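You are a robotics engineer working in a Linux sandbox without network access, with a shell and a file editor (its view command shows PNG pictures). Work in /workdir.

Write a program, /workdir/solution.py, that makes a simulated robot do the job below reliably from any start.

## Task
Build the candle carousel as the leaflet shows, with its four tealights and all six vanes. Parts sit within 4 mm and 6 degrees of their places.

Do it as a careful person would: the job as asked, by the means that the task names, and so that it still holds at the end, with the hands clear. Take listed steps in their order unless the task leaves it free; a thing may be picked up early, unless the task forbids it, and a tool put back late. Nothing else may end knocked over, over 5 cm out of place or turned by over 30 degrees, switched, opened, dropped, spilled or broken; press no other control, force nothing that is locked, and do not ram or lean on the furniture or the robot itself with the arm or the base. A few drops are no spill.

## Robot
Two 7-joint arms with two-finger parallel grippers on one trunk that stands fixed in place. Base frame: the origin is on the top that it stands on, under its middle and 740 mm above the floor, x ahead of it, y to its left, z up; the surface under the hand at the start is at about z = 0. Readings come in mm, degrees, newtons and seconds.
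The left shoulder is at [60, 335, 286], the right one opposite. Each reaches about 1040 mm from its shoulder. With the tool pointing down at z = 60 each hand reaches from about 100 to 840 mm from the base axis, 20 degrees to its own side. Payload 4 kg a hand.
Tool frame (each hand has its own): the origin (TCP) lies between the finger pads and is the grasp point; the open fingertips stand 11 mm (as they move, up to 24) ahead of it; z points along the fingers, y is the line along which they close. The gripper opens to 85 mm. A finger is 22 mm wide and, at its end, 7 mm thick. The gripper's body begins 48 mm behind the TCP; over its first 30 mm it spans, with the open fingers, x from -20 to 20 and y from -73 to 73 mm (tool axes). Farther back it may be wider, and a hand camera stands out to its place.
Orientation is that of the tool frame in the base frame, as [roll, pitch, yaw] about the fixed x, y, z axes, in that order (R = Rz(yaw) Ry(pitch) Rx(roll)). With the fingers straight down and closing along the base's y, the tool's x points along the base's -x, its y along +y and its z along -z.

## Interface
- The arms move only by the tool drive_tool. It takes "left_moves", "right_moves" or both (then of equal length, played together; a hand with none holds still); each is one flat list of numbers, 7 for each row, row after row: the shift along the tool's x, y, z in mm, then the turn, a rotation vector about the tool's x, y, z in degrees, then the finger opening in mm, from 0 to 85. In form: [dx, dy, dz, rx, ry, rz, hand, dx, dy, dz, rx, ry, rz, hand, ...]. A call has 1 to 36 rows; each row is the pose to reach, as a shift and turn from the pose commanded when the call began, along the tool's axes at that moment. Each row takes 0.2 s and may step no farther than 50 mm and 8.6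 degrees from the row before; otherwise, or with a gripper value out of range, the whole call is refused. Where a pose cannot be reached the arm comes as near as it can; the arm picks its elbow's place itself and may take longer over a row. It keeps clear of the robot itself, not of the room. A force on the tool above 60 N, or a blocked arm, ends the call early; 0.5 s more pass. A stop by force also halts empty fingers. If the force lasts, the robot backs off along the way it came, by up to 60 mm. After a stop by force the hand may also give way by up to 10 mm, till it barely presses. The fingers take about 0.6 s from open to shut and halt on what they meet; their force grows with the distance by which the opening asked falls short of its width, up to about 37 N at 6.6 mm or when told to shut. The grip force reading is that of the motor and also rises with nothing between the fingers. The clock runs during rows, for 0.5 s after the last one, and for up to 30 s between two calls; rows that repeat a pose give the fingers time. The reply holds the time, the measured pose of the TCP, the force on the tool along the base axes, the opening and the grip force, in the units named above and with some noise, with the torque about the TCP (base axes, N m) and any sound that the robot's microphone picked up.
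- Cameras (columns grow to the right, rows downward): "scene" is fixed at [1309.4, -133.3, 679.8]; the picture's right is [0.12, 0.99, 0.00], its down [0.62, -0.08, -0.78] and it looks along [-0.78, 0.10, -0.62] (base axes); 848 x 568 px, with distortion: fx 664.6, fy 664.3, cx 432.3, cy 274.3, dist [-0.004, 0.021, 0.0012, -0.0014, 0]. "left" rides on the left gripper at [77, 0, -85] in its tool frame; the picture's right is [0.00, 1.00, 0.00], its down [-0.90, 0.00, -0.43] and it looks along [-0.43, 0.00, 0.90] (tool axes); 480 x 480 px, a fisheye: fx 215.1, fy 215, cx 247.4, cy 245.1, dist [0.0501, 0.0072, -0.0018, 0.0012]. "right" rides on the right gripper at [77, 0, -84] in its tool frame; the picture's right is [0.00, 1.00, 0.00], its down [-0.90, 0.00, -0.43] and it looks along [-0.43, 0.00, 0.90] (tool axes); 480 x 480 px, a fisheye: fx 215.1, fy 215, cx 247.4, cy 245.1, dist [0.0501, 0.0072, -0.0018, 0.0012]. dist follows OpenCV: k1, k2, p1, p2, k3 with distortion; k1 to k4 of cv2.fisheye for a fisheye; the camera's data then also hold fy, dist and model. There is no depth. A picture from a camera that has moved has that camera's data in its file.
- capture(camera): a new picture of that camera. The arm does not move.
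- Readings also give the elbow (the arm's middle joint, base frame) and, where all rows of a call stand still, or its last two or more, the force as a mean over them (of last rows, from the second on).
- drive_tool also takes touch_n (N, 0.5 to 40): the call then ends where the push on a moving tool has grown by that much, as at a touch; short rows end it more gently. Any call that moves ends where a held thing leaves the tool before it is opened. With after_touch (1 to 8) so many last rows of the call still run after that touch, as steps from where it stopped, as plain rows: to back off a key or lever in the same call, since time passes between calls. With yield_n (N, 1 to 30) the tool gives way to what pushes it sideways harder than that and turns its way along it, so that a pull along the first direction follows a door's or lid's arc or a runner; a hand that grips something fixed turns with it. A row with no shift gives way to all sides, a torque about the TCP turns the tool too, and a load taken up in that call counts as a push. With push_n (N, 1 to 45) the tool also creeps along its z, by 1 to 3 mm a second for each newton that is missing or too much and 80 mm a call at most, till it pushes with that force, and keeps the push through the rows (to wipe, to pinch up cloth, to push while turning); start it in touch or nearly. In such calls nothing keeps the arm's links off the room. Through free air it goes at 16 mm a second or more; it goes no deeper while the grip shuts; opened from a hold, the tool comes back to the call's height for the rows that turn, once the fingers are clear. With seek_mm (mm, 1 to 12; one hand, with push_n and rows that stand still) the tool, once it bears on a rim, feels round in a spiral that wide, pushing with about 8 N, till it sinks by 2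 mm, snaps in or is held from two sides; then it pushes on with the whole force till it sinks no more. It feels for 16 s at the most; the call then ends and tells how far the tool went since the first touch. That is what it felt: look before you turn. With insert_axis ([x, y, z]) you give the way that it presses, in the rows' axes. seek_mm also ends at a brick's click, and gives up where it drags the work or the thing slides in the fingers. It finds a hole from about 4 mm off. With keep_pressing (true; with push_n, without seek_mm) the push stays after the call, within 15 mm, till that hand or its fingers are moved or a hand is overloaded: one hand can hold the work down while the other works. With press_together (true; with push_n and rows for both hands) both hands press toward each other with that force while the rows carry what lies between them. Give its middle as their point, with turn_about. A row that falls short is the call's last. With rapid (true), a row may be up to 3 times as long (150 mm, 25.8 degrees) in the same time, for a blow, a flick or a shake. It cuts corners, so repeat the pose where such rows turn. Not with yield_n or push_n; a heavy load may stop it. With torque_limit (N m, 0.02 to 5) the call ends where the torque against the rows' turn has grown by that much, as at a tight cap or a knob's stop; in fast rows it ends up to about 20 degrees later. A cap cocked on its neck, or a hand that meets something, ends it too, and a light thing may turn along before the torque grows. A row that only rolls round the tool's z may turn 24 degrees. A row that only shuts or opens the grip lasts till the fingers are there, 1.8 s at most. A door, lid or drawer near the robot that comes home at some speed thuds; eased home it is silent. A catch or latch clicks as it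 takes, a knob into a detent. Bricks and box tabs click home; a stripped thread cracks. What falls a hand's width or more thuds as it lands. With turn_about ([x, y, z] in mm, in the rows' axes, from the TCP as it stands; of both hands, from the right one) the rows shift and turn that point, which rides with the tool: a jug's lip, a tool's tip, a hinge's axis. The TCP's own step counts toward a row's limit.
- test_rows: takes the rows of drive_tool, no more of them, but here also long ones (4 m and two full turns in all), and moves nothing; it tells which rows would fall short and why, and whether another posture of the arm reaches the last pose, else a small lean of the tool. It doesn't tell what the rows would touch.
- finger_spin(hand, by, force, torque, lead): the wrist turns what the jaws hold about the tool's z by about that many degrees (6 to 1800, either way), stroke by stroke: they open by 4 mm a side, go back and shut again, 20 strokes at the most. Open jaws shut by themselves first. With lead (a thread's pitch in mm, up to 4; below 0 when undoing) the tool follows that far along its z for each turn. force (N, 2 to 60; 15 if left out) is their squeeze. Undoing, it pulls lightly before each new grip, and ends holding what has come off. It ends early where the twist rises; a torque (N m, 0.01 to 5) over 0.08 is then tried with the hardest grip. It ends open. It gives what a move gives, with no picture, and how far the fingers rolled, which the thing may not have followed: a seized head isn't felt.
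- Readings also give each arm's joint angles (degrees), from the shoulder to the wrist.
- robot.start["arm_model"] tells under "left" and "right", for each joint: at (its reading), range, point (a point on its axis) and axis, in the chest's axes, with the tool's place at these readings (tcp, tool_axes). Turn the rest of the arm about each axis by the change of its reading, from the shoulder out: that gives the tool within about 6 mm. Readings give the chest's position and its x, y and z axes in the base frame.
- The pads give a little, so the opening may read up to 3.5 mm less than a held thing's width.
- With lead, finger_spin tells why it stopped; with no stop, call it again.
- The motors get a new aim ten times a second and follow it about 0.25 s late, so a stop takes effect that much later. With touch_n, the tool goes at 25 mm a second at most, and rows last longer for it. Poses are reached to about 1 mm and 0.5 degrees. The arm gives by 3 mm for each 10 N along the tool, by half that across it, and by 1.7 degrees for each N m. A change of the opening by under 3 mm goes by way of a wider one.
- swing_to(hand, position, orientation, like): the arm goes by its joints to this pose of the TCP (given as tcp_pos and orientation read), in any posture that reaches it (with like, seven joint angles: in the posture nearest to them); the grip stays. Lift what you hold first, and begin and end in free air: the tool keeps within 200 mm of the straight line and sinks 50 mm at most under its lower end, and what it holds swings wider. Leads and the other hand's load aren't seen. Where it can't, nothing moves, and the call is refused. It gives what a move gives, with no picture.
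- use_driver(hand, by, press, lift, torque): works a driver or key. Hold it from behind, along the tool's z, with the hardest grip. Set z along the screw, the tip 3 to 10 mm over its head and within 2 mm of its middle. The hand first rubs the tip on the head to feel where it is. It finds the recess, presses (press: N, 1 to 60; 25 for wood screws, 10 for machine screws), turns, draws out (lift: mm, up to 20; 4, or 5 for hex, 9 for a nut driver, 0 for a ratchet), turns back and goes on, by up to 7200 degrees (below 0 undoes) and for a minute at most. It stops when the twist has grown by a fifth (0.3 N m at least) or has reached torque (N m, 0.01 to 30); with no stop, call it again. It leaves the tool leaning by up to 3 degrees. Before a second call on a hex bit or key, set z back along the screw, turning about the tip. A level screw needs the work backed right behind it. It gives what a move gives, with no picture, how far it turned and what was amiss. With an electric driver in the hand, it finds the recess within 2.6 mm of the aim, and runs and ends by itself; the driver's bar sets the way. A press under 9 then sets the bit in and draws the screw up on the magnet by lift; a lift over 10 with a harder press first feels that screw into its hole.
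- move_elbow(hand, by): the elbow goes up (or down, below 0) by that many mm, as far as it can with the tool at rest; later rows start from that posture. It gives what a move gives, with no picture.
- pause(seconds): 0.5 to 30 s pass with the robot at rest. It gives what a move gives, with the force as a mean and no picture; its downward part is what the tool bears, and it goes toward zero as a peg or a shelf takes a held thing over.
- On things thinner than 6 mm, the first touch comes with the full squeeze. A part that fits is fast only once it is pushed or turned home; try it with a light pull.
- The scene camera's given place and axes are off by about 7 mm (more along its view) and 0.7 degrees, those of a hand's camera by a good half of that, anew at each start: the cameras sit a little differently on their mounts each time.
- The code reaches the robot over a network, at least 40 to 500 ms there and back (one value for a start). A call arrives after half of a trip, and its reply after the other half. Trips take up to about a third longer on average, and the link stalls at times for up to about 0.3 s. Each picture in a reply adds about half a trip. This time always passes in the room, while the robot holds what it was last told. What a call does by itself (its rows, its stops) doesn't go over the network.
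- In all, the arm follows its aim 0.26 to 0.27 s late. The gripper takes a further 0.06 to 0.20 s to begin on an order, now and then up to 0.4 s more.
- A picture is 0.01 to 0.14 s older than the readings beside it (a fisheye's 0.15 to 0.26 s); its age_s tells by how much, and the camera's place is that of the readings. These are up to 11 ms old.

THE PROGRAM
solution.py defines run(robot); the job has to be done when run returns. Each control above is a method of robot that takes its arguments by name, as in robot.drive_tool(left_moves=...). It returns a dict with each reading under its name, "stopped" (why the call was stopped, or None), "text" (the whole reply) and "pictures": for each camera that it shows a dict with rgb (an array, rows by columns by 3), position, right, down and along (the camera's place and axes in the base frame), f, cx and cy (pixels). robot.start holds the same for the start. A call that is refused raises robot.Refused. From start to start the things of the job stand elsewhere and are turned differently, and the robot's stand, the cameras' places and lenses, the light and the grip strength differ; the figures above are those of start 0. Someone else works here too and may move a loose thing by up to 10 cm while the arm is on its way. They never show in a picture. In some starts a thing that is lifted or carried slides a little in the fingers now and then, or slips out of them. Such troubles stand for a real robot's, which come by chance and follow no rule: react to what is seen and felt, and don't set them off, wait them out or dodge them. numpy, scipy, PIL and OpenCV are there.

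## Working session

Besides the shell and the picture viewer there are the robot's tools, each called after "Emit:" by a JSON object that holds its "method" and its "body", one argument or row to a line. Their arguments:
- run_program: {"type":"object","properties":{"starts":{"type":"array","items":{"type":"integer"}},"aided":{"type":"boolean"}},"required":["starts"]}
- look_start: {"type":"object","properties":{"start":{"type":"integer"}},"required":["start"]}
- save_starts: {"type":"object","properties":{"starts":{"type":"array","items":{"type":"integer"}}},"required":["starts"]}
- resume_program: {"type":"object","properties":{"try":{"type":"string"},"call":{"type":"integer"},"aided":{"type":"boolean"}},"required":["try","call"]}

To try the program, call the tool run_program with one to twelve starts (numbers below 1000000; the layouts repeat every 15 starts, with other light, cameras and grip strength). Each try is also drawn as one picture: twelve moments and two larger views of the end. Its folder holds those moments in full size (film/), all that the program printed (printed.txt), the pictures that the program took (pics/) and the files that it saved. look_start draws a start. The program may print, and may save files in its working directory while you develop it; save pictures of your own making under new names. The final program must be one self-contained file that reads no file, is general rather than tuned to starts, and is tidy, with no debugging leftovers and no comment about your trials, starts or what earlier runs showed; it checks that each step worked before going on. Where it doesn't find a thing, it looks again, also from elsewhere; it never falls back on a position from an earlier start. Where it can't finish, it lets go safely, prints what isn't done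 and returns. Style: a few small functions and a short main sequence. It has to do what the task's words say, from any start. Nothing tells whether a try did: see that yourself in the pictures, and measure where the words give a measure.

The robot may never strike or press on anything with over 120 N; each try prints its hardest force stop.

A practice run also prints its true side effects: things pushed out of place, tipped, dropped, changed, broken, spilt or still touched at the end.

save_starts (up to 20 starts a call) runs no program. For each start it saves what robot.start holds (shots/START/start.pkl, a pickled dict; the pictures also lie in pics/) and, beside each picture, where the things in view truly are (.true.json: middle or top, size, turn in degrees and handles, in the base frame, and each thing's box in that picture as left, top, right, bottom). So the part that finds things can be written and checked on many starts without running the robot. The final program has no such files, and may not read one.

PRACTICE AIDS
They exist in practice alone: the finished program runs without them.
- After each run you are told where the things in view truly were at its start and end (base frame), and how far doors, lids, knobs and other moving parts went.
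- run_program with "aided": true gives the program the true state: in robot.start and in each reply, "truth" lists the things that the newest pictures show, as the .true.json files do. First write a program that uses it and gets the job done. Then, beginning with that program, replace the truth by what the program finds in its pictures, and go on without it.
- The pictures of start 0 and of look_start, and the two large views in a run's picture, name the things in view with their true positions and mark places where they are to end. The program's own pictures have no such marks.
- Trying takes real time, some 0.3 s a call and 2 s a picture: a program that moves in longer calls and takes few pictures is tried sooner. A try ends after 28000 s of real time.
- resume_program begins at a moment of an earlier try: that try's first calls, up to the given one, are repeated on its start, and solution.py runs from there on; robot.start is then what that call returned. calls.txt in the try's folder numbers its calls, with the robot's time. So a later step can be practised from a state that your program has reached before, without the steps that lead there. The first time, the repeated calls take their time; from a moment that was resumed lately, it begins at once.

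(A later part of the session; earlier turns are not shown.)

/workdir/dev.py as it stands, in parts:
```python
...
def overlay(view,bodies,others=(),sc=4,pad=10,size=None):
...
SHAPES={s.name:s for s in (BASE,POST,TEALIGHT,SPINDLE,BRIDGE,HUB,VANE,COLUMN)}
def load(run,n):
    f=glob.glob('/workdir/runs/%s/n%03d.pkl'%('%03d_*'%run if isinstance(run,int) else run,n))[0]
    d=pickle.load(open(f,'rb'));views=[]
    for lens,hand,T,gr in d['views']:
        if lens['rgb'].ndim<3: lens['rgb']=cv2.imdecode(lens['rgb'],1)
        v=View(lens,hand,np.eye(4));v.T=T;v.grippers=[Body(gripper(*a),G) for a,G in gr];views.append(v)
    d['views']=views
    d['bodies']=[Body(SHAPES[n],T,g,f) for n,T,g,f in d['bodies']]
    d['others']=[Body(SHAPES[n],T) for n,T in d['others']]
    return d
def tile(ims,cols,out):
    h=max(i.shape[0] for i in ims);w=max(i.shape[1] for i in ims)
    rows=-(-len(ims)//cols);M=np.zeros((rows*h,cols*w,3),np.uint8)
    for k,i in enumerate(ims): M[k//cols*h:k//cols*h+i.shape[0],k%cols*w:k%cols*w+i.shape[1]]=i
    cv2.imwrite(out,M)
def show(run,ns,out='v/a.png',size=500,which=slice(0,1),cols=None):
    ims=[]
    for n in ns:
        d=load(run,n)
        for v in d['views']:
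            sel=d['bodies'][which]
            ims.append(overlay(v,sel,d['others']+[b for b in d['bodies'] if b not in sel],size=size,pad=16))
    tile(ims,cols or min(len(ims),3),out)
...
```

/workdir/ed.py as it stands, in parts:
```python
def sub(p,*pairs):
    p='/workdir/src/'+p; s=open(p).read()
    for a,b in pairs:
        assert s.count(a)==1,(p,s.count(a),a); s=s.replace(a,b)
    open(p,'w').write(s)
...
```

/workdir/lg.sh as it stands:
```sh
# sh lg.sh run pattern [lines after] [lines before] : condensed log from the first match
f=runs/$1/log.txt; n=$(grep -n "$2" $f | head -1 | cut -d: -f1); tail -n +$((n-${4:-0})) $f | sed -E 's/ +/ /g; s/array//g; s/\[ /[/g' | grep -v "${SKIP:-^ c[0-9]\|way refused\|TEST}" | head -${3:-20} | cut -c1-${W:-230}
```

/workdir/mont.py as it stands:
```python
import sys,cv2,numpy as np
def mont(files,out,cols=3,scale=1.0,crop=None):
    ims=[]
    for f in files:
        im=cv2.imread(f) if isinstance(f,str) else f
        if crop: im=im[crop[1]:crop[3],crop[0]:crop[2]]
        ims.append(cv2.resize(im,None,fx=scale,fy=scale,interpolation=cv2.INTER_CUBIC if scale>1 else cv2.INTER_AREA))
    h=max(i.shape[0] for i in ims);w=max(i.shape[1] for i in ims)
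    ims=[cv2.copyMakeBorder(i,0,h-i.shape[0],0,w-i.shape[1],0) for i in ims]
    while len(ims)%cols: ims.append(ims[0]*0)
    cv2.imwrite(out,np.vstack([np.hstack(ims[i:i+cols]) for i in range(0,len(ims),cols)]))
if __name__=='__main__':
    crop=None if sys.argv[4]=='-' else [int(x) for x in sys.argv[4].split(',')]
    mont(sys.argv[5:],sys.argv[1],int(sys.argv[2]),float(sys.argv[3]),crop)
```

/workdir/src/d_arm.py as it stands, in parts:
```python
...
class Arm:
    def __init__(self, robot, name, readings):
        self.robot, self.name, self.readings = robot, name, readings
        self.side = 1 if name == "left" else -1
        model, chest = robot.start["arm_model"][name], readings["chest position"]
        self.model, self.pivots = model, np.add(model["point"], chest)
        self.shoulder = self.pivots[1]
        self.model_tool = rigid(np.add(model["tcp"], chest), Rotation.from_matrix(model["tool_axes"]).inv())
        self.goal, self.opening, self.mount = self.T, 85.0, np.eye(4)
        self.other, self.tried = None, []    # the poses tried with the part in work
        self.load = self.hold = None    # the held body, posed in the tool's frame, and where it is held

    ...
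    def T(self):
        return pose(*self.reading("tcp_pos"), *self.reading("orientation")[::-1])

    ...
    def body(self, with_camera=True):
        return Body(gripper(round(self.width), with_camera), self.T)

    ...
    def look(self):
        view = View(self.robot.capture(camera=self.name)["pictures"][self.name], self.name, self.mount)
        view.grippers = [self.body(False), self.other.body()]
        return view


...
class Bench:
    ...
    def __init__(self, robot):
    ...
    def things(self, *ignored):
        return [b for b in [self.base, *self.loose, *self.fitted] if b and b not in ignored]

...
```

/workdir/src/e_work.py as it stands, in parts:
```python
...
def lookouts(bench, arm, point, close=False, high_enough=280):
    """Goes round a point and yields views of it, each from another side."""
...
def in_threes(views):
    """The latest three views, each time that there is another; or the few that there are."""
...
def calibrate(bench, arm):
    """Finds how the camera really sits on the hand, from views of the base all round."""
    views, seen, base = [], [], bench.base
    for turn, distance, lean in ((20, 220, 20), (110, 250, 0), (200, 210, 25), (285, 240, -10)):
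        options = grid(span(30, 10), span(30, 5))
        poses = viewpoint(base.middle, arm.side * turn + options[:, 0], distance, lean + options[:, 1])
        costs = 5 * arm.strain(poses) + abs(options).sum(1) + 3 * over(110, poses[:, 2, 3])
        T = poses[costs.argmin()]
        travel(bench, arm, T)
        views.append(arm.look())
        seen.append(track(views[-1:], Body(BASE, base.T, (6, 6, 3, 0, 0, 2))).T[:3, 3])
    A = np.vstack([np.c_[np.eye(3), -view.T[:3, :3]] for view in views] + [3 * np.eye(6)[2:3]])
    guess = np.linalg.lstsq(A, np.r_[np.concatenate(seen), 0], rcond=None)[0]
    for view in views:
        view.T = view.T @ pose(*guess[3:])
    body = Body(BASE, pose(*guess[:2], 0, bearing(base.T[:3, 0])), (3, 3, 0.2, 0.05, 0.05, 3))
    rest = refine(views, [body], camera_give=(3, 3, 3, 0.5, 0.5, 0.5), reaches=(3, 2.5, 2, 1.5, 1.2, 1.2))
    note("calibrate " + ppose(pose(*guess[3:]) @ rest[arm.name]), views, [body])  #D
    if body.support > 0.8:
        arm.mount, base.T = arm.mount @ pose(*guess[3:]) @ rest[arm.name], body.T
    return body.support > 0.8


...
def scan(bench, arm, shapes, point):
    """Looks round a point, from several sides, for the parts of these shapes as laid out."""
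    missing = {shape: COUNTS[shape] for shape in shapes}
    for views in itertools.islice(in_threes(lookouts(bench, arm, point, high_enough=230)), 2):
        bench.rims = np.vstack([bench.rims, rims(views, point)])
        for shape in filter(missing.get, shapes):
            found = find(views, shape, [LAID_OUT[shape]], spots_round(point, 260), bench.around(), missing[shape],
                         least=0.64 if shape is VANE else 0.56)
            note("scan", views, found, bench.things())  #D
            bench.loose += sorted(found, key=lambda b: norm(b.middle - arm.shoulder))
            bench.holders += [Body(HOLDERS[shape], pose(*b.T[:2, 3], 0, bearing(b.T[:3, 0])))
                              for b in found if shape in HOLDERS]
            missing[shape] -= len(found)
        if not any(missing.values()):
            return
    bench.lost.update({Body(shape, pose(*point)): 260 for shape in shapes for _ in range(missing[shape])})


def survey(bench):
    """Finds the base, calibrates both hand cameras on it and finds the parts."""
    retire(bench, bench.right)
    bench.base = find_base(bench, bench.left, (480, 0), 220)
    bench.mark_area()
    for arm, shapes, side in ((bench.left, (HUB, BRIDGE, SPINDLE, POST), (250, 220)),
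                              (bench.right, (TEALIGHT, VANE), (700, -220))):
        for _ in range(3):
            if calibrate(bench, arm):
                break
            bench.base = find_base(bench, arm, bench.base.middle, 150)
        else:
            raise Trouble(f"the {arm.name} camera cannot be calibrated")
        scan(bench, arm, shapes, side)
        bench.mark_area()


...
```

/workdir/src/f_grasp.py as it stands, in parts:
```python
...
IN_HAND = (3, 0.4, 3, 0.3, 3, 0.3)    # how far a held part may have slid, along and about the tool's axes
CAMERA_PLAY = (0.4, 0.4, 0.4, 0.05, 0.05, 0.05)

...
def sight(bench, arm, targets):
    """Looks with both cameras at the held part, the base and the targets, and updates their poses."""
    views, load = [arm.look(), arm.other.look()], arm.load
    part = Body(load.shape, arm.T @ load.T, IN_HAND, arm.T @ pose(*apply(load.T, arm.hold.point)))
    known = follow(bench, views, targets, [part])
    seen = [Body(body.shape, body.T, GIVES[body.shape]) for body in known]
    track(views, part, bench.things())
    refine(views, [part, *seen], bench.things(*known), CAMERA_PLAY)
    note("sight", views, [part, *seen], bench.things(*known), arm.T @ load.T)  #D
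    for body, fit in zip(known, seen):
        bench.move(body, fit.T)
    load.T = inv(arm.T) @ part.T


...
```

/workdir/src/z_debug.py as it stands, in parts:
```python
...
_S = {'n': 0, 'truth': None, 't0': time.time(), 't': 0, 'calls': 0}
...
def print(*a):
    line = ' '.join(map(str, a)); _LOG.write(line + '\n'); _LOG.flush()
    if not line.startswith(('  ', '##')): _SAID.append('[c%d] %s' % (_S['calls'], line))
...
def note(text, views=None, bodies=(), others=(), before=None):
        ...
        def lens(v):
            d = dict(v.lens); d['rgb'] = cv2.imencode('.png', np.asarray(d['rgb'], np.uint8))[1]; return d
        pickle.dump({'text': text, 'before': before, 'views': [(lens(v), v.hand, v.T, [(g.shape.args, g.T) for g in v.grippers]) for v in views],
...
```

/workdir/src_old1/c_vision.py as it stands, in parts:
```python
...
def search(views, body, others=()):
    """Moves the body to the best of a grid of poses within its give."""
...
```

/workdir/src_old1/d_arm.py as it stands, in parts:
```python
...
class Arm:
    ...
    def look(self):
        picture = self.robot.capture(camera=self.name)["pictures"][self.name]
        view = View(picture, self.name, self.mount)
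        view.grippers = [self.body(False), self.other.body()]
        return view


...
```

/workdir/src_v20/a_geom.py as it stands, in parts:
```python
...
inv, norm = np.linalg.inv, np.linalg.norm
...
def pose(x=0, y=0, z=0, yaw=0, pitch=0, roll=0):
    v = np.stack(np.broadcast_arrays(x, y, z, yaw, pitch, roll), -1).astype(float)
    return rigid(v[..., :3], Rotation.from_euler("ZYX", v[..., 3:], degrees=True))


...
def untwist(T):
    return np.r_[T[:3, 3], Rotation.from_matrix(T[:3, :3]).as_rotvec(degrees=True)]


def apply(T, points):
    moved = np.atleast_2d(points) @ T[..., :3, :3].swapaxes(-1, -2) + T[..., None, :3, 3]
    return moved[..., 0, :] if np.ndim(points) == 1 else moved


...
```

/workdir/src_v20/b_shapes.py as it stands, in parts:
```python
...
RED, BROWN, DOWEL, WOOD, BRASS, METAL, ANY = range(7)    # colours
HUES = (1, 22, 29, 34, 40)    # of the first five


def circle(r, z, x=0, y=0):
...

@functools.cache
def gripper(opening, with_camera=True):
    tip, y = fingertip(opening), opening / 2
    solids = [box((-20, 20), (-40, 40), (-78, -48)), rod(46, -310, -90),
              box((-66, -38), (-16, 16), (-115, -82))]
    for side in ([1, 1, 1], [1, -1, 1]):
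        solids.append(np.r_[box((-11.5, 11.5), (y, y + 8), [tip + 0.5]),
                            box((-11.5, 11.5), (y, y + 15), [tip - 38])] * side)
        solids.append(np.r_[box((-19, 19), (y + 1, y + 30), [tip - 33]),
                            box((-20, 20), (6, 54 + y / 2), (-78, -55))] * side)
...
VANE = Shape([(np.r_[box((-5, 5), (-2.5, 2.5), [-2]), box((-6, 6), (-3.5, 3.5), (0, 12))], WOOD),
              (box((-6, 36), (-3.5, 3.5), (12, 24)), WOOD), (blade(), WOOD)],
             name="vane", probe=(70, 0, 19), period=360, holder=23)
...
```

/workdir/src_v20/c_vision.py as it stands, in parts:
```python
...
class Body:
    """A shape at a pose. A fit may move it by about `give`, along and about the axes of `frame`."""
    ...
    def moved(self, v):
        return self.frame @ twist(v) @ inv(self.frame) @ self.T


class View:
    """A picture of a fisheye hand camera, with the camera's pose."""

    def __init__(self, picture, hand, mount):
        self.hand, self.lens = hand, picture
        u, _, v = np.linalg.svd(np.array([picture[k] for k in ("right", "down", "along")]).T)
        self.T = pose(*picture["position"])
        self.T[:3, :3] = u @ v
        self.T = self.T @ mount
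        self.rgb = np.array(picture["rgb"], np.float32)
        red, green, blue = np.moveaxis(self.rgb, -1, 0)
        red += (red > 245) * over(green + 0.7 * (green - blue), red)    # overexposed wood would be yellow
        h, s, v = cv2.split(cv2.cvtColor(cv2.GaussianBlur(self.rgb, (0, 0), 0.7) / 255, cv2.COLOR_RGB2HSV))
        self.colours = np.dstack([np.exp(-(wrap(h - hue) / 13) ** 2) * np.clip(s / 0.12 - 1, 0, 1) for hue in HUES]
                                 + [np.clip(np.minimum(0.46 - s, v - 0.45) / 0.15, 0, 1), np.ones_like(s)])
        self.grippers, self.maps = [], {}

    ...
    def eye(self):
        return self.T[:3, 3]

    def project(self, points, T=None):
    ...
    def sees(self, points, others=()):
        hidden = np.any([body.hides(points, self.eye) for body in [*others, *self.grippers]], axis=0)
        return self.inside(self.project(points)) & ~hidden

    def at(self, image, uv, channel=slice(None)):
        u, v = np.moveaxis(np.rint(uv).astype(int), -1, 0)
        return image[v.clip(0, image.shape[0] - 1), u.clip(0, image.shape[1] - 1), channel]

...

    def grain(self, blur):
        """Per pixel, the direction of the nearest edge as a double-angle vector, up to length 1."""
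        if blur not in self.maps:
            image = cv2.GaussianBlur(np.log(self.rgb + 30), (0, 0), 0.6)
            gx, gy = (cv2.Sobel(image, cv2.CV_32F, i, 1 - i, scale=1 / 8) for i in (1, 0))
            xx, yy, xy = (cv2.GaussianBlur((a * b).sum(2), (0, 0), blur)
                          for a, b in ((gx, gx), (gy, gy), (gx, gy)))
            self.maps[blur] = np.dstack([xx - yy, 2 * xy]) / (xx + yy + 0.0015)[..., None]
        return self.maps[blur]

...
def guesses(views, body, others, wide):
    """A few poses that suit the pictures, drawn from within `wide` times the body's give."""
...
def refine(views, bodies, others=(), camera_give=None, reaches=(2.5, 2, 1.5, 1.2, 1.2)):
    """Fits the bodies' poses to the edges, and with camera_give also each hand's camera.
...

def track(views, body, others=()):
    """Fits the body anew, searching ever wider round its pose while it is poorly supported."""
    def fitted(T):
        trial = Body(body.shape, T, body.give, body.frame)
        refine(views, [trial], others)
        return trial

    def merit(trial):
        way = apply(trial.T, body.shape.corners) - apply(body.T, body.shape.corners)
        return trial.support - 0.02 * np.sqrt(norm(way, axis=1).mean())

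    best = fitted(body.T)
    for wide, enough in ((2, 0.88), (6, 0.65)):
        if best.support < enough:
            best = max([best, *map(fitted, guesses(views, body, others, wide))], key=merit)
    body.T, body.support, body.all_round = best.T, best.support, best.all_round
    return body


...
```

```bash
cd /workdir; n=$(grep -n "CHECKPOINT call 555" runs/021_start214/log.txt | cut -d: -f1); tail -n +$n runs/021_start214/log.txt | sed -E 's/ +/ /g; s/array//g; s/\[ /[/g' | grep -v "^ c\|ELBOW" | sed -E 's/\| base[^|]*\|[^|]*//' | head -32 | cut -c1-230
```

```text
## CHECKPOINT call 555: tealight tealight tealight tealight post post spindle bridge hub vane vane vane
## plan vane right True cost 147 ((11, 0, 19), ([6., -0., 39., -0., -15., -0.]), ([687., -255., 51., -51., -12., 0.]))
## plan vane left True cost 177 ((11, 0, 19), ([-1., -0., 40., -0., -30., -0.]), ([683., -250., 51., -51., -27., 0.]))
## pre-grasp [n53] | vane (681.1 -248.8 11.4 | -50.2 2.8 0.3) s0.73 was (682.4 -249.0 11.7 | -50.6 2.9 0.2)
## sight [n54] | vane (522.1 -15.6 202.6 | 31.8 -1.7 -0.2) s0.62 | hub (504.4 -25.7 171.4 | 152.1 0.6 -2.3) s0.79 was (521.6 -16.1 203.2 | 31.8 -0.1 -0.2)
## short 10.7, off [0.8 -0.1 10.7]
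## short 11.1, off [-0.5 -0.3 11.1]
## short 10.8, off [0.9 -0.4 10.8]
## sight [n55] | vane (521.4 -15.3 209.6 | 32.0 -5.6 0.7) s0.65 | hub (504.6 -25.9 171.4 | 150.9 1.1 -2.0) s0.74 was (521.0 -16.2 205.0 | 32.2 -2.2 0.7)
## short 15.3, off [0.6 -0.3 15.3]
## short 15.5, off [0.6 -0.4 15.5]
## short 15.8, off [-1.3 -0.1 15.8]
## sight [n56] | vane (527.1 -13.6 213.4 | 30.9 -2.3 -0.4) s0.60 | hub (504.2 -25.7 171.2 | 150.2 0.4 -0.5) s0.72 was (523.3 -15.4 204.0 | 31.0 -2.1 -0.2)
## sight [n57] | vane (532.7 -9.3 209.1 | 30.7 -8.6 0.5) s0.68 | hub (504.4 -25.9 171.3 | 151.3 1.3 -2.3) s0.76 was (523.8 -14.3 217.1 | 30.2 -1.2 0.0)
## short 17.2, off [0.3 0.2 17.1]
## short 17.5, off [-0.6 0. 17.4]
## short 16.7, off [1.5 2. 16.6]
the vane does not go in
the right hand met something on its way down
## locate [n58] | vane (663.0 -151.2 13.7 | 83.1 15.6 -33.5) s0.75 UNKNOWN 
## seek cpu 65
## plan vane right True cost 407 ((11, 0, 19), ([1., -0., 40., 0., -25., -0.]), ([642., -138., 45., 97., -6., -32.]))
## plan vane left True cost 116 ((11, 0, 19), ([1., -0., 40., 0., -25., -0.]), ([642., -138., 45., 97., -6., -32.]))
## plan vane right False cost 118 ((82, 0, 18), ([80., -11., 39., -2., -4., 27.]), ([661., -63., 29., 84., 11., -6.]))
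## plan vane left False cost 72 ((22, 0, 18), ([16., -0., 28., -0., -30., -0.]), ([650., -128., 32., 99., -10., -33.]))
 TEST left hand would fall short: row 17, 18 (row 17: the arm would meet the other arm; short by 28.0 mm and 6.0 degrees; another posture of the arm reaches the last pose)
## way refused
 TEST left hand would fall short: row 16, 17 (row 16: the arm would meet the other arm; short by 27.0 mm and 6.0 degrees; another posture of the arm reaches the last pose)
## way refused
 TEST left hand would fall short: row 25, 26 (row 25: the arm would meet the other arm; short by 23.0 mm and 3.0 degrees; another posture of the arm reaches the last pose)
## way refused
 TEST left hand would fall short: row 20, 21 (row 20: the arm would meet the other arm; short by 30.0 mm and 0.0 degrees; another posture of the arm reaches the last pose)
```

```bash
cd /workdir; cat > t.py <<'EOF'
from dev import *
show('021_start214',[54,55,57],size=480,which=slice(0,1),cols=2)
EOF
OMP_NUM_THREADS=1 python3 t.py; grep -h "## sight.*| vane" runs/021_start2*/log.txt | sed -E 's/.*\| vane \([^)]*\) s([0-9.]+).*hub \([^)]*\) s([0-9.]+).*/\1/' | tr '\n' ' '; echo; grep -h "## sight.*| vane" runs/018_start*/log.txt | sed -E 's/.*\] \| vane \([^)]*\) s([0-9.]+).*/\1/' | tr '\n' ' '
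```

```text
0.87 0.74 0.81 0.73 0.79 0.82 0.83 0.86 0.86 0.77 0.79 0.88 0.79 0.79 0.86 0.88 0.62 0.65 0.60 0.68 0.76 0.75 0.85 0.70 0.81 0.72 0.73 0.76 0.71 0.76 0.78 0.72 0.83 0.72 0.78 0.74 0.80 0.83 0.81 0.79 0.87 0.86 0.60 0.61 0.61 0.72 0.74 0.72 0.70 0.84 0.85 0.82 0.85 0.85 0.82 0.79 0.84 0.82 0.81 0.80 0.74 
0.77 0.63 0.63 0.67 0.73 0.73 0.86 0.74 0.80 0.80 0.73 0.73 0.71 0.78 0.82 0.86 0.83 0.78 0.79 0.89 0.81 0.77 0.80 0.84 0.78 0.81 0.84 0.81 0.87 0.78 0.84 0.85 0.84 
```

View /workdir/v/a.png

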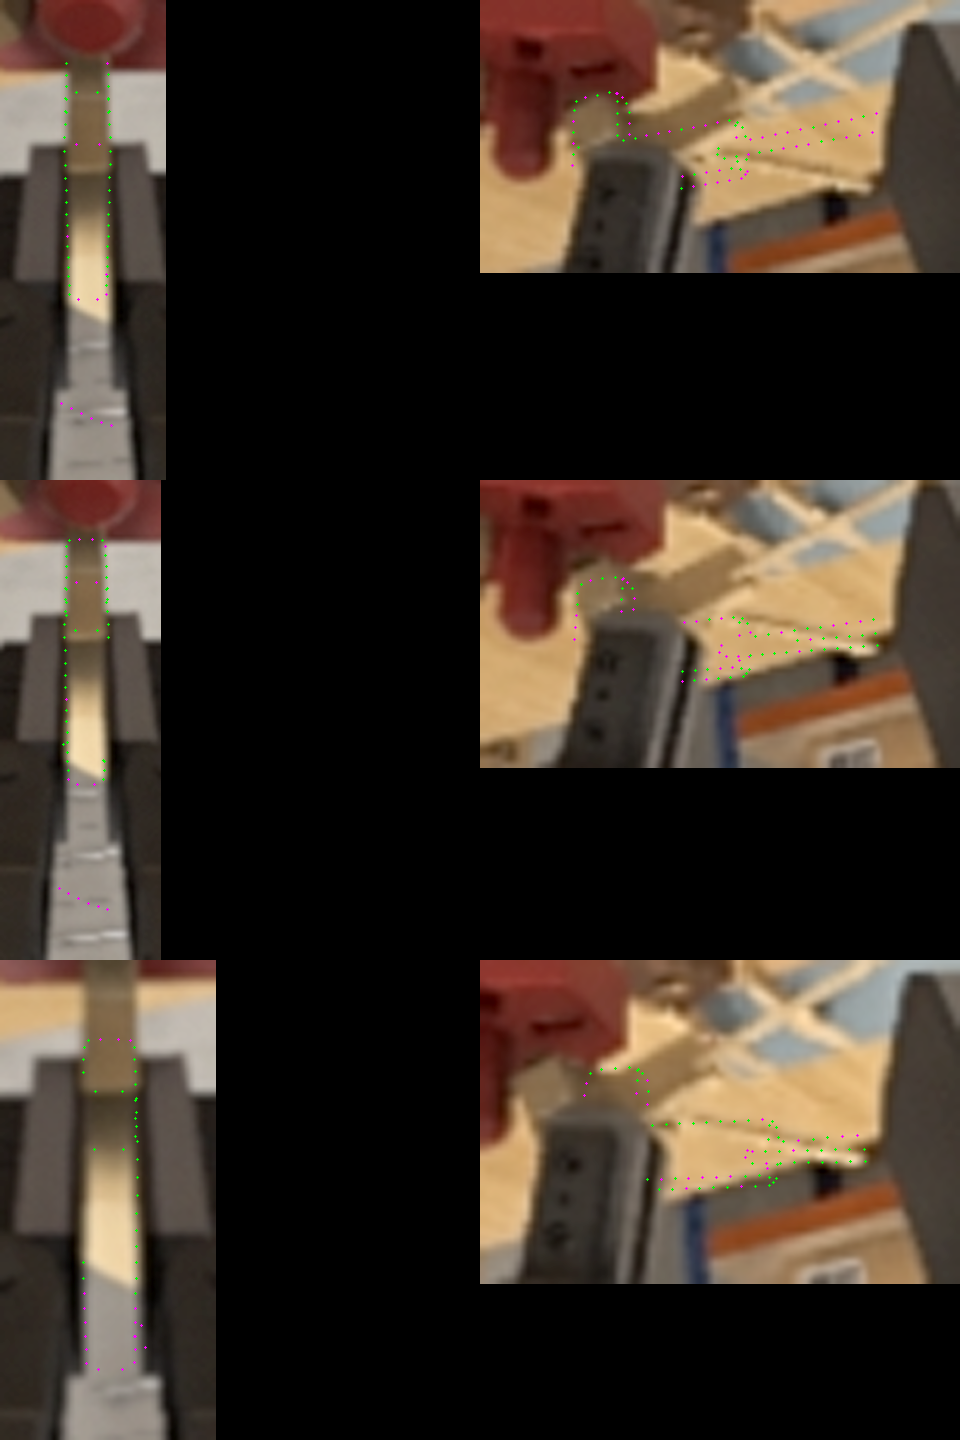

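```bash
cd /workdir; cat > t.py <<'EOF'
from dev import *
ims=[]
for n in (54,57):
    d=load('021_start214',n); b=d['bodies'][0]; oth=d['others']+d['bodies'][1:]
    if n==54: held=inv(d['views'][0].grippers[0].T)@d['before']; fr=inv(d['views'][0].grippers[0].T)@b.frame
    H=d['views'][0].grippers[0].T; B=Body(VANE,H@held,IN_HAND,H@fr); res=[]
    for a in range(-36,37,6):
        t=Body(VANE,B.moved([0,0,0,0,a,0]),IN_HAND,B.frame)
        for g in [t.T,*guesses(d['views'],t,oth,1.2)]:
            u=Body(VANE,g,IN_HAND,B.frame); refine(d['views'],[u],oth); res.append(u)
    res.sort(key=lambda u:-u.support)
    print(n,[(untwist(inv(B.frame)@u.T@inv(B.T)@B.frame)[[0,2,4]].round(1).tolist(),round(u.support,2)) for u in res[:14:2]])
    ims+=[overlay(v,res[:1],oth,size=480,pad=40) for v in d['views']]
tile(ims,4,'v/a.png')
EOF
OMP_NUM_THREADS=1 python3 t.py; SKIP=xxx W=150 sh lg.sh 021_start214 "n53\]" 14 0 | sed -E 's/ t[0-9]+\/[0-9]+//'
```

```text
54 [([-1.5, 4.4, 16.5], np.float64(0.9)), ([-1.6, 4.6, 16.5], np.float64(0.89)), ([-1.6, 4.4, 16.1], np.float64(0.89)), ([-1.7, 4.6, 16.2], np.float64(0.88)), ([-0.1, 3.5, 16.5], np.float64(0.86)), ([-0.9, 1.2, 6.2], np.float64(0.72)), ([-6.0, 4.2, 28.8], np.float64(0.69))]
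57 [([-1.6, 5.0, 16.3], np.float64(0.88)), ([-1.4, 4.9, 16.4], np.float64(0.87)), ([-1.4, 4.7, 16.3], np.float64(0.85)), ([-2.0, 4.9, 20.5], np.float64(0.78)), ([0.9, 0.2, 2.9], np.float64(0.75)), ([-1.7, 5.1, 21.2], np.float64(0.74)), ([0.0, -0.8, 4.6], np.float64(0.7))]
## pre-grasp [n53] | vane (681.1 -248.8 11.4 | -50.2 2.8 0.3) s0.73 was (682.4 -249.0 11.7 | -50.6 2.9 0.2)
 c559 r n4 d[1.1 -1. 12.1] p[682.1 -250.8 78.1] o[-50.4 -12.3 0.1] F[-0.3 -0.1 -0.7] w17.1 j10,51,-4,71,17,53,106 e546 touch_n=4 
 c560 r n7 d[-0. 0. 28.] p[686.3 -256.1 50. ] o[-50.4 -12.3 0.2] F[-0.1 0. -0.5] w17.1 j10,54,-3,71,18,50,106 e533 touch_n=4 
 c561 r n1 d[0.6 0.2 -0.4] p[686.2 -254.8 50.3] o[-50.4 -12.3 0.2] F[0.8 0. -0.5] w17.1 j10,54,-3,71,18,50,106 e534 touch_n=4 
 c562 r n1 d[0. -0. 0.] p[686.4 -254.9 50.3] o[-50.4 -12.3 0.2] F[-0.5 0. 0.1] w7.1 j10,54,-3,71,18,50,106 e534 
 c563 r n6 d[-6.3 0.2 -29.3] p[685.8 -254.2 80.4] o[-50.4 -12.3 0.2] F[0.1 -0.4 -0.2] w7.1 j9,51,-4,70,17,53,107 e548 
 c565 r n20 d[239.1 32.4 -251.6] p[526.8 -13.1 277. ] o[31.3 -15.2 -0.2] F[-0.1 -1.2 1. ] w6.7 j14,29,-33,80,21,60,161 e652 
 ELBOW {'hand': 'right', 'by': 400} [244.9, -267.2, 658.9]
 c567 r n1 d[0. 1.1 -0. ] p[527.4 -12.7 276.2] o[31.8 -15.2 -0.2] F[-1.2 0.4 -0.8] w6.7 j20,27,-22,80,14,59,166 e661 
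 ELBOW {'hand': 'right', 'by': 400} [244.6, -265.9, 661.7]
 c569 r n4 d[9. 0. 32.7] p[526.5 -12.8 242.4] o[31.8 -15.2 -0.3] F[-0.3 0.5 0.1] w6.7 j21,28,-20,84,14,53,165 e653 touch_n=5 
## sight [n54] | vane (522.1 -15.6 202.6 | 31.8 -1.7 -0.2) s0.62 | base (504.4 -26.1 0.1 | 151.9 0.0 -0.0) s0.82 | hub (504.4 -25.7 171.4 | 152.1 0.6 
 c572 r n1 d[0. -0.5 -1.7] p[525.8 -12.9 243.6] o[32. -15.7 0.6] F[-0.5 -0.3 -0.1] w6.7 j20,28,-21,85,14,52,167 e656 touch_n=4 
 c573 r n2 d[2. -0.1 7.2] p[525.8 -13.8 236. ] o[32. -15.7 0.6] F[0.3 -0.2 -0.1] w6.7 j20,28,-21,86,14,51,166 e656 touch_n=4 
```

View /workdir/v/a.png

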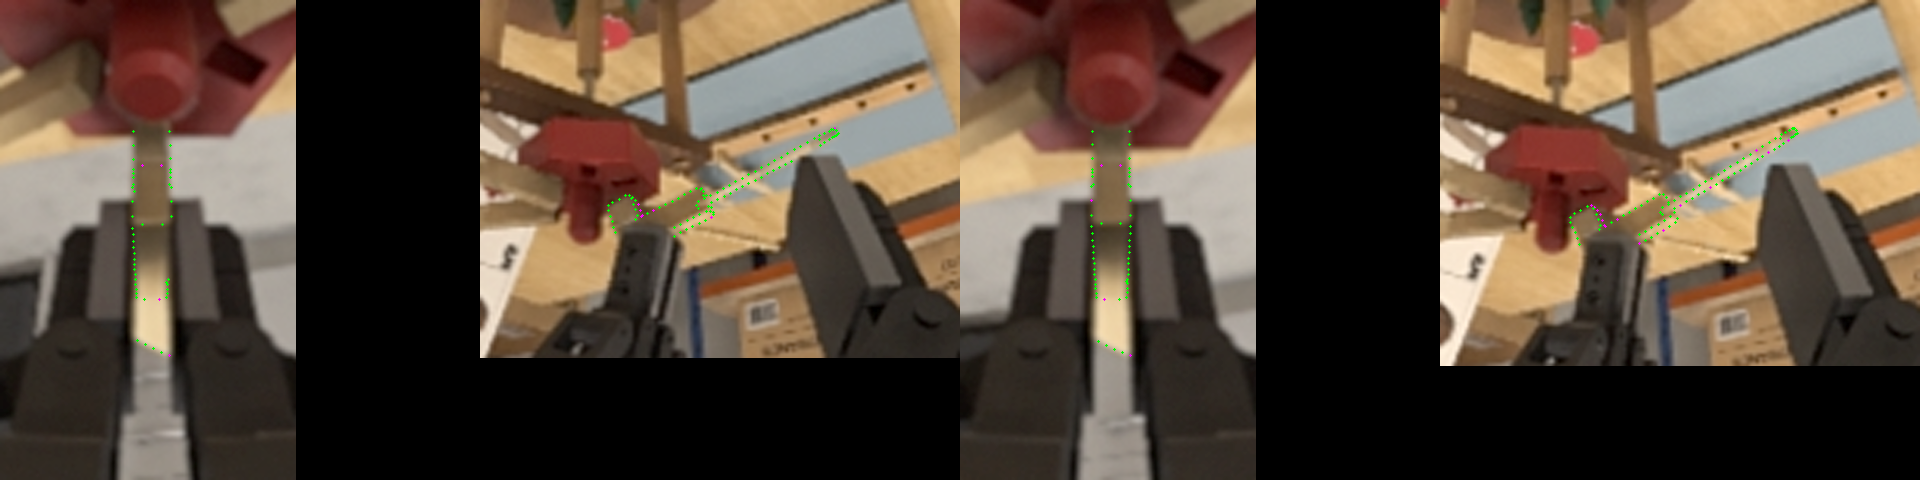

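```bash
cd /workdir; cat > e1.py <<'EOF'
from ed import *
sub('c_vision.py',
('''    def __init__(self, picture, hand, mount):''','''    def __init__(self, picture, hand, mount, gains=1):'''),
('''# overexposed wood would be yellow
''','''# overexposed wood would be yellow
        self.rgb *= gains
'''),
('''    def grain(self, blur):''','''    def pixels(self, body, hue):
        """The colours that the picture shows on a body's faces of one hue."""
        points = apply(body.T, body.shape.patches[body.shape.patch_hue == hue])
        return self.at(self.rgb, self.project(points[self.sees(points, [body])]))

    def grain(self, blur):'''),
('''def track(views, body, others=()):
    """Fits the body anew, searching ever wider round its pose while it is poorly supported."""''',
'''def track(views, body, others=(), leaps=()):
    """Fits the body anew; while it is poorly supported, searches ever wider, and from some leaps away."""'''),
('''    for wide, enough in ((2, 0.88), (6, 0.65)):
        if best.support < enough:
            best = max([best, *map(fitted, guesses(views, body, others, wide))], key=merit)
''','''    for leap, wide, enough in [(np.zeros(6), 2, 0.88), *((v, 1.5, 0.84) for v in leaps), (np.zeros(6), 6, 0.65)]:
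        if best.support < enough:
            start = Body(body.shape, body.moved(leap), body.give, body.frame)
            best = max([best, *map(fitted, guesses(views, start, others, wide))], key=merit)
'''))
sub('b_shapes.py',('''HUES = (1, 22, 29, 34, 40)    # of the first five
''','''HUES = (1, 22, 29, 34, 40)    # of the first five
WALNUT = (1.4, 1, 0.74)    # the base's red, green and blue under neutral light
'''))
sub('d_arm.py',
('''        self.goal, self.opening, self.mount = self.T, 85.0, np.eye(4)
''','''        self.goal, self.opening = self.T, 85.0
        self.mount, self.gains = np.eye(4), np.ones(3)    # corrections of the camera's place and colours
'''),
('''        view = View(self.robot.capture(camera=self.name)["pictures"][self.name], self.name, self.mount)
''','''        picture = self.robot.capture(camera=self.name)["pictures"][self.name]
        view = View(picture, self.name, self.mount, self.gains)
'''))
sub('e_work.py',
('''    """Finds how the camera really sits on the hand, from views of the base all round."""''','''    """Finds how the camera really sits on the hand, and its colour cast, from views of the base all round."""'''),
('''    if body.support > 0.8:
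        arm.mount, base.T = arm.mount @ pose(*guess[3:]) @ rest[arm.name], body.T
    return body.support > 0.8
''','''    if body.support > 0.5:
        brown = np.median(np.vstack([view.pixels(body, BROWN) for view in views]), axis=0)
        arm.gains = arm.gains * WALNUT * brown[1] / brown
    if body.support > 0.8:
        arm.mount, base.T = arm.mount @ pose(*guess[3:]) @ rest[arm.name], body.T
    return body.support > 0.8
'''),
('''    for views in itertools.islice(in_threes(lookouts(bench, arm, point, high_enough=230)), 2):
        bench.rims''','''    for views in in_threes(lookouts(bench, arm, point, high_enough=230)):
        bench.rims'''))
sub('f_grasp.py',
('''CAMERA_PLAY = ''','''SLIDES = [(0, 0, 4, 0, way * turn, 0) for turn in (7, 14, 21, 28) for way in (1, -1)]    # or, at times, this far
CAMERA_PLAY = '''),
('''    track(views, part, bench.things())
''','''    track(views, part, bench.things(), SLIDES)
'''))
sub('z_debug.py',("d = dict(v.lens); d['rgb']","d = dict(v.lens); d['gains'] = getattr(_S['B'], v.hand).gains; d['rgb']"),
("def survey(bench):\n","def survey(bench):\n    _S['B'] = bench\n"))
EOF
python3 e1.py; python3 - <<'EOF'
s=open('/workdir/dev.py').read()
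s=s.replace("v=View(lens,hand,np.eye(4));","v=View(lens,hand,np.eye(4),lens['gains'] if 'gains' in lens else gains(run,hand) if wb else 1);").replace("def load(run,n):","""@functools.cache
def gains(run,hand):
    for n in range(1,12):
        try: d=load(run,n,False)
        except Exception: continue
        if d['text'].startswith('calib') and d['views'][0].hand==hand:
            b=np.median(np.vstack([v.pixels(d['bodies'][0],BROWN) for v in d['views']]),axis=0); return np.array(WALNUT)*b[1]/b
    return 1
def load(run,n,wb=True):""")
open('/workdir/dev.py','w').write(s)
EOF
cat > t_slide.py <<'EOF'
from dev import *
import sys,time,re
for run in sys.argv[1:]:
    out=[];S=[];t0=time.process_time();cnt=0
    for l in open('runs/%s/log.txt'%run):
        if not l.startswith('## sight'): continue
        n=int(re.search(r'\[n(\d+)',l).group(1)); d=load(run,n); b=d['bodies'][0]; cnt+=1
        u=track(d['views'],Body(b.shape,d['before'],IN_HAND,b.frame),d['others']+d['bodies'][1:],SLIDES)
        mv=untwist(inv(b.frame)@u.T@inv(d['before'])@b.frame); ch=norm(apply(u.T,b.shape.marks)-apply(b.T,b.shape.marks),axis=1).max()
        if b.shape is VANE: S.append(u.support)
        tr=min([norm(u.middle-t['centre']) for t in d['truth'] or [] if t['name'].endswith(b.shape.name)],default=-1)
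        if ch>2.5 or abs(mv[4])>4 or norm(mv[:3])>3: out.append('n%d %s mv%s ch%.0f s%.2f(%s) tr%.0f'%(n,b.shape.name[:4],mv[[0,2,4]].round().astype(int).tolist(),ch,u.support,re.search(r' s(0\.\d+)',l).group(1),tr))
    print(run,np.round(gains(run,'left'),2)[::2],np.round(gains(run,'right'),2)[::2],'%.1fs'%((time.process_time()-t0)/max(cnt,1)),'vane %.2f'%np.mean(S or 0),'; '.join(out),flush=True)
EOF
export OMP_NUM_THREADS=1 OPENBLAS_NUM_THREADS=1; cd runs; A=$(ls -d 021_*); B=$(ls -d 018_* 019_start10[015]); cd ..; (python3 t_slide.py $A > m1.txt 2>&1 & python3 t_slide.py $B > m2.txt 2>&1; wait); cut -c1-420 m1.txt m2.txt
```

```text
021_start210 [0.99 1.04] [1.04 0.97] 0.6s vane 0.81 n48 vane mv[-3, 2, 0] ch1 s0.81(0.81) tr-1; n57 vane mv[-2, 2, 0] ch0 s0.84(0.82) tr-1
021_start212 [0.97 1.  ] [1.02 1.01] 0.8s vane 0.83 n25 post mv[0, 1, 0] ch4 s0.81(0.79) tr-1; n26 post mv[0, -1, -1] ch3 s0.83(0.83) tr-1; n29 post mv[2, -1, -1] ch3 s0.88(0.87) tr-1; n32 spin mv[-4, 3, 0] ch0 s0.82(0.81) tr-1; n48 vane mv[1, 1, 5] ch0 s0.85(0.86) tr-1
021_start214 [0.99 1.01] [1.04 0.97] 0.7s vane 0.83 n11 teal mv[0, 5, -1] ch0 s0.86(0.85) tr-1; n32 post mv[-1, 1, 0] ch3 s0.86(0.83) tr-1; n45 vane mv[-2, 3, 0] ch2 s0.81(0.79) tr-1; n54 vane mv[-1, 4, 16] ch31 s0.90(0.62) tr-1; n55 vane mv[-2, 5, 18] ch42 s0.85(0.65) tr-1; n56 vane mv[-1, 9, 21] ch51 s0.91(0.60) tr-1; n57 vane mv[-6, 8, -8] ch2 s0.73(0.68) tr-1; n67 vane mv[-3, -1, 0] ch2 s0.77(0.76) tr-1; n68 vane
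021_start216 [1.04 0.97] [0.99 1.08] 1.1s vane 0.75 n23 post mv[-4, 1, 0] ch1 s0.80(0.81) tr-1; n45 vane mv[3, 1, -1] ch1 s0.75(0.73) tr-1; n51 vane mv[0, 0, 1] ch3 s0.66(0.71) tr-1
021_start218 [1. 1.] [1.18 0.94] 0.5s vane 0.00 
021_start220 [1.02 1.  ] [1.01 0.99] 0.9s vane 0.78 n37 brid mv[0, 0, -6] ch0 s0.87(0.85) tr-1; n46 vane mv[-1, 3, 7] ch1 s0.69(0.72) tr-1; n58 vane mv[0, 0, 1] ch3 s0.80(0.74) tr-1
021_start221 [1.06 0.97] [1.01 1.02] 0.6s vane 0.84 n48 vane mv[-1, 2, 5] ch1 s0.82(0.79) tr-1; n54 vane mv[0, 2, 4] ch1 s0.89(0.86) tr-1
021_start222 [1.06 0.99] [1.   1.03] 1.3s vane 0.72 n23 post mv[8, 1, 3] ch6 s0.67(0.86) tr-1; n54 vane mv[-3, -2, 2] ch1 s0.70(0.72) tr-1
021_start223 [1.01 1.05] [1.03 1.04] 0.4s vane 0.86 n26 post mv[-3, 1, -1] ch0 s0.87(0.88) tr-1; n45 vane mv[-2, 1, 1] ch3 s0.87(0.82) tr-1
021_start224 [1.04 0.96] [1.02 0.99] 1.1s vane 0.82 n23 post mv[-3, 1, 0] ch0 s0.81(0.78) tr-1; n26 post mv[-3, 1, 0] ch2 s0.82(0.78) tr-1
018_start103 [0.91 1.08] [0.96 1.06] 1.6s vane 0.74 n24 post mv[-3, 1, 0] ch1 s0.67(0.66) tr2; n27 post mv[1, 0, -1] ch3 s0.67(0.64) tr2; n46 vane mv[-1, 2, 0] ch3 s0.70(0.63) tr3
018_start108 [1.03 1.01] [1.01 1.04] 0.9s vane 0.82 n23 post mv[1, 10, 0] ch0 s0.85(0.83) tr2; n26 post mv[-2, 3, 0] ch0 s0.83(0.81) tr1; n46 vane mv[-1, 2, 6] ch3 s0.84(0.80) tr1; n55 vane mv[-4, 3, 0] ch2 s0.77(0.71) tr4
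018_start109 [1.03 1.  ] [1.05 1.  ] 0.5s vane 0.85 n26 post mv[3, 2, 0] ch1 s0.85(0.83) tr2; n29 spin mv[-3, 2, 0] ch2 s0.79(0.76) tr2; n39 hub mv[-3, 1, 0] ch0 s0.88(0.88) tr0; n51 vane mv[-1, 1, 0] ch3 s0.85(0.83) tr1
018_start111 [1.02 1.04] [1.03 1.02] 0.6s vane 0.85 n21 teal mv[0, -1, -5] ch0 s0.89(0.90) tr1; n30 post mv[-3, 1, 0] ch2 s0.89(0.83) tr2; n43 vane mv[-3, 1, 1] ch1 s0.89(0.89) tr2; n58 vane mv[-1, 2, 5] ch3 s0.82(0.78) tr2
018_start114 [1.01 1.02] [0.96 1.08] 0.4s vane 0.86 n23 post mv[-2, 2, 0] ch0 s0.89(0.88) tr1
018_start116 [1.06 0.99] [1.06 0.98] 0.6s vane 0.00 
019_start100 [0.98 1.02] [1.02 1.03] 0.6s vane 0.85 n17 teal mv[0, 2, 6] ch1 s0.88(0.82) tr1
019_start101 [1.01 1.  ] [1.04 0.97] 1.7s vane 0.80 n70 hub mv[-1, 0, -6] ch2 s0.57(0.57) tr1; n73 vane mv[-3, 2, 0] ch1 s0.81(0.77) tr1
019_start105 [1.01 1.01] [0.99 1.03] 0.7s vane 0.82 n51 vane mv[1, -7, 10] ch1 s0.84(0.75) tr2; n57 vane mv[1, 2, 0] ch4 s0.74(0.61) tr3; n58 vane mv[2, 3, -1] ch1 s0.81(0.84) tr0
```

```bash
cd /workdir; cat > t.py <<'EOF'
from dev import *
d=load('021_start222',23); b=d['bodies'][0]; oth=d['others']+d['bodies'][1:]
def mv(T): return untwist(inv(b.frame)@T@inv(d['before'])@b.frame).round(1)
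print('logged',mv(b.T))
for k in range(8):
    u=track(d['views'],Body(b.shape,d['before'],IN_HAND,b.frame),oth,SLIDES if k%2 else ()); print(k%2,mv(u.T),round(u.support,2))
tile([overlay(v,[b],oth,size=400,pad=30) for v in d['views']],2,'v/a.png')
EOF
OMP_NUM_THREADS=1 python3 t.py; grep -h "^## short\|^## touched" runs/021_*/log.txt | awk '{print ($3+0>5)?"miss":"in"}' | sort | uniq -c; for f in runs/021_*/log.txt; do awk '/^## sight/{p=$5} /^## short/{if ($3+0>5) printf "%s:%s ",p,$3} /^## touched/{printf "%s:T ",p}' $f; done
```

```text
logged [12.5 -1.1 -2.5  0.7  0.4 -0.1]
0 [12.4 -1.2 -2.2  0.4  0.6  0.2] 0.81
1 [12.3 -1.4 -2.3  0.5  0.6  0.9] 0.81
0 [ 9.3 -0.7 -0.6  0.7  2.5 -0.4] 0.72
1 [12.3 -1.1 -2.1  0.4  0.6 -0.3] 0.81
0 [12.3 -1.4 -2.3  0.5  0.6  1.5] 0.79
1 [12.3 -1.1 -1.9 -0.2  0.9 -0.7] 0.7
0 [10.  -0.9 -1.6  0.9  1.9  0.1] 0.68
1 [12.1 -0.9 -3.4  0.5  0.7 -0.4] 0.76
    153 in
     60 miss
post:15.6, post:14.3, post:14.6, post:15.3, post:14.9, post:15.1, post:14.4, post:14.6, post:15.5, vane:11.4, vane:10.9, post:12.5, post:12.7, post:12.8, vane:12.1, vane:11.8, vane:11.8, vane:11.4, vane:11.8, vane:12.2, post:13.3, post:12.7, post:12.8, post:14.8, vane:12.0, vane:13.0, vane:10.7, vane:11.1, vane:10.8, vane:15.3, vane:15.5, vane:15.8, vane:17.2, vane:17.5, vane:16.7, vane:11.9, vane:12.9, vane:12.0, vane:11.2, vane:11.7, post:16.5, post:15.3, bridge:13.9, bridge:11.3, bridge:10.2, vane:11.7, vane:12.5, post:14.5, post:14.3, bridge:14.5, post:5.5, vane:13.3, vane:15.9, vane:14.2, vane:14.3, vane:12.6, vane:13.6, post:15.1, post:15.9, spindle:15.2, 
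```

View /workdir/v/a.png

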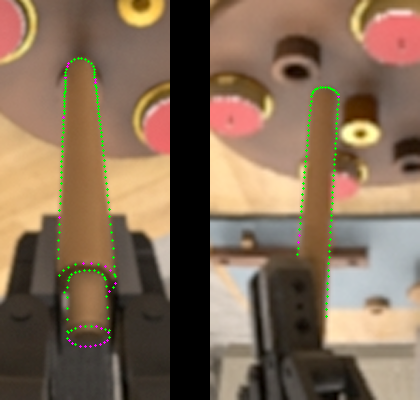

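```bash
cd /workdir; for f in runs/018_*/log.txt runs/021_*/log.txt; do echo -n "$(echo $f | cut -c6-8,15-17): "; awk '/^## sight/{p=substr($5,1,1); printf " %s",p} /^## short/{printf "%s",($3+0>5)?"x":"o"} /^## touched/{printf "T"}' $f | sed 's/ to//g'; echo; done; sed -E 's/ +/ /g; s/\[ /[/g' runs/021_start210/log.txt | grep "^## \(sight\|short\|pre-grasp\|released\|pressed\|calib\)" | grep -A26 -m1 "pre-grasp.*| post" | cut -c4-150; grep calib runs/021_start210/log.txt
```

```text
018103: oooo po po so bo bo ho vo vo vxo vxo vo vxo
018108: o po pxo so bo bo ho vo vxxx vo vo vo vo vo
018109: oo po po so bo bo ho vo vo vo vo vo vo
018111: oo po po so bo bo ho vo vxo vo vo vo vxxx vo
018114: o po po so bo bo ho vo vxxx vo vo vo vo vo
018116:  po po so bo bo ho
021210: oo po pxxx pxxx pxxx po so bo bo ho vo vo vo vxo vo vxo
021212: o pxxx po po so bo bo ho vxxo vo vo vxxx vo vo vxo
021214: o pxxx po pxo so bo bo ho vo vxo vxo vxxx vxxx v vxxx vxxx vxxo vo vo
021216:  po pxxo so bo bo ho vo vo vo vo vo vo
021218: 
021220: oo po po so bo bxxx bo ho vo vo vo vxo vxo vo
021221: o po pxxo so bo bxo ho vo vo vo vo vo vo
021222: oo px po so bo bo ho vo vxo vo vo vo vxxx vo
021223:  po po so bo bo ho vo vo vo vo vo vxxo
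021224:  po pxxo sxo bo bo ho vo vo vo vo vo vo
pre-grasp [n22] | post (146.6 176.7 8.8 | -0.0 -0.4 0.1) s0.79 was (147.2 175.9 9.0 | 0.0 -0.2 -0.1)
sight [n23] | post (534.0 -7.5 41.2 | 144.3 -0.2 -0.5) s0.84 | base (488.4 20.6 -0.1 | 144.6 0.0 -0.0) s0.86 was (533.9 -9.9 42.7 | 144.5 -0.2 -0.2
short -0.9, off [-0.9 -0.1 -0.9]
pressed short -1.5
released [n24] | post (536.1 -10.3 18.4 | 144.8 -0.3 -1.1) s0.83 was (535.9 -13.9 17.9 | 144.8 0.1 0.3)
pre-grasp [n25] | post (182.9 241.1 9.0 | 0.0 0.2 0.2) s0.77 was (183.0 241.2 9.0 | 0.0 0.2 0.2)
sight [n26] | post (435.8 55.9 44.6 | -170.4 -0.1 -0.3) s0.88 | base (489.0 20.5 -0.1 | 144.6 0.0 -0.0) s0.85 was (437.9 54.3 45.6 | -170.4 -0.4 -0
short 15.6, off [0.5 -0.2 15.7]
short 14.3, off [-0.2 -0. 14.4]
short 14.6, off [-0.9 -0.5 14.7]
sight [n27] | post (439.5 54.8 44.8 | -170.8 0.1 0.0) s0.87 | base (489.0 20.7 -0.1 | 144.6 0.0 -0.0) s0.87 was (440.0 55.6 44.1 | -170.3 -0.0 -0.3
short 15.3, off [-0.1 2. 15.3]
short 14.9, off [-0.4 -0.3 14.9]
short 15.1, off [1.5 0.3 15.1]
sight [n28] | post (438.4 54.8 44.9 | -170.8 -1.1 0.1) s0.84 | base (489.0 20.5 -0.1 | 144.6 0.0 -0.0) s0.85 was (439.6 54.9 45.1 | -170.4 0.1 0.0)
short 14.4, off [0.3 0.5 14.4]
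short 14.6, off [-0.2 -0.5 14.6]
short 15.5, off [0.9 -0.8 15.5]
sight [n29] | post (439.1 55.4 44.7 | -170.9 0.4 -0.1) s0.88 | base (489.0 20.7 -0.1 | 144.6 0.0 -0.0) s0.85 was (439.3 55.2 44.5 | -170.3 -0.1 0.1
short 0.4, off [0.1 0.4 0.4]
pressed short -3.1
released [n30] | post (443.3 54.0 17.4 | -170.3 1.2 0.5) s0.85 was (444.2 54.0 16.3 | -170.3 0.2 -0.1)
pre-grasp [n31] | spindle (226.8 135.7 11.0 | -0.0 -0.1 0.2) s0.84 was (226.7 135.8 11.0 | 0.0 0.1 0.0)
sight [n32] | spindle (486.9 26.1 49.6 | 144.3 -0.1 -0.5) s0.86 | base (488.6 20.7 -0.1 | 144.6 0.0 -0.0) s0.85 was (486.1 24.0 50.7 | 144.8 -0.1 0
short -1.3, off [-0.3 -1. -1.3]
released [n33] | spindle (488.1 20.6 20.1 | 144.8 -0.2 0.1) s0.88 was (488.3 19.8 20.6 | 144.8 -0.1 0.3)
pre-grasp [n34] | bridge (367.7 220.8 21.0 | 60.1 0.0 0.0) s0.95 was (367.9 221.5 21.0 | 60.3 0.0 0.0)
## calibrate (1.3 0.1 -0.4 | 0.1 -0.1 -0.1) [n2] | base (488.2 20.8 0.1 | 144.6 0.0 -0.0) s0.94
## calibrate (4.0 1.0 -2.9 | -0.1 -0.2 0.2) [n7] | base (489.0 20.1 -0.1 | 144.8 0.0 -0.0) s0.96
```

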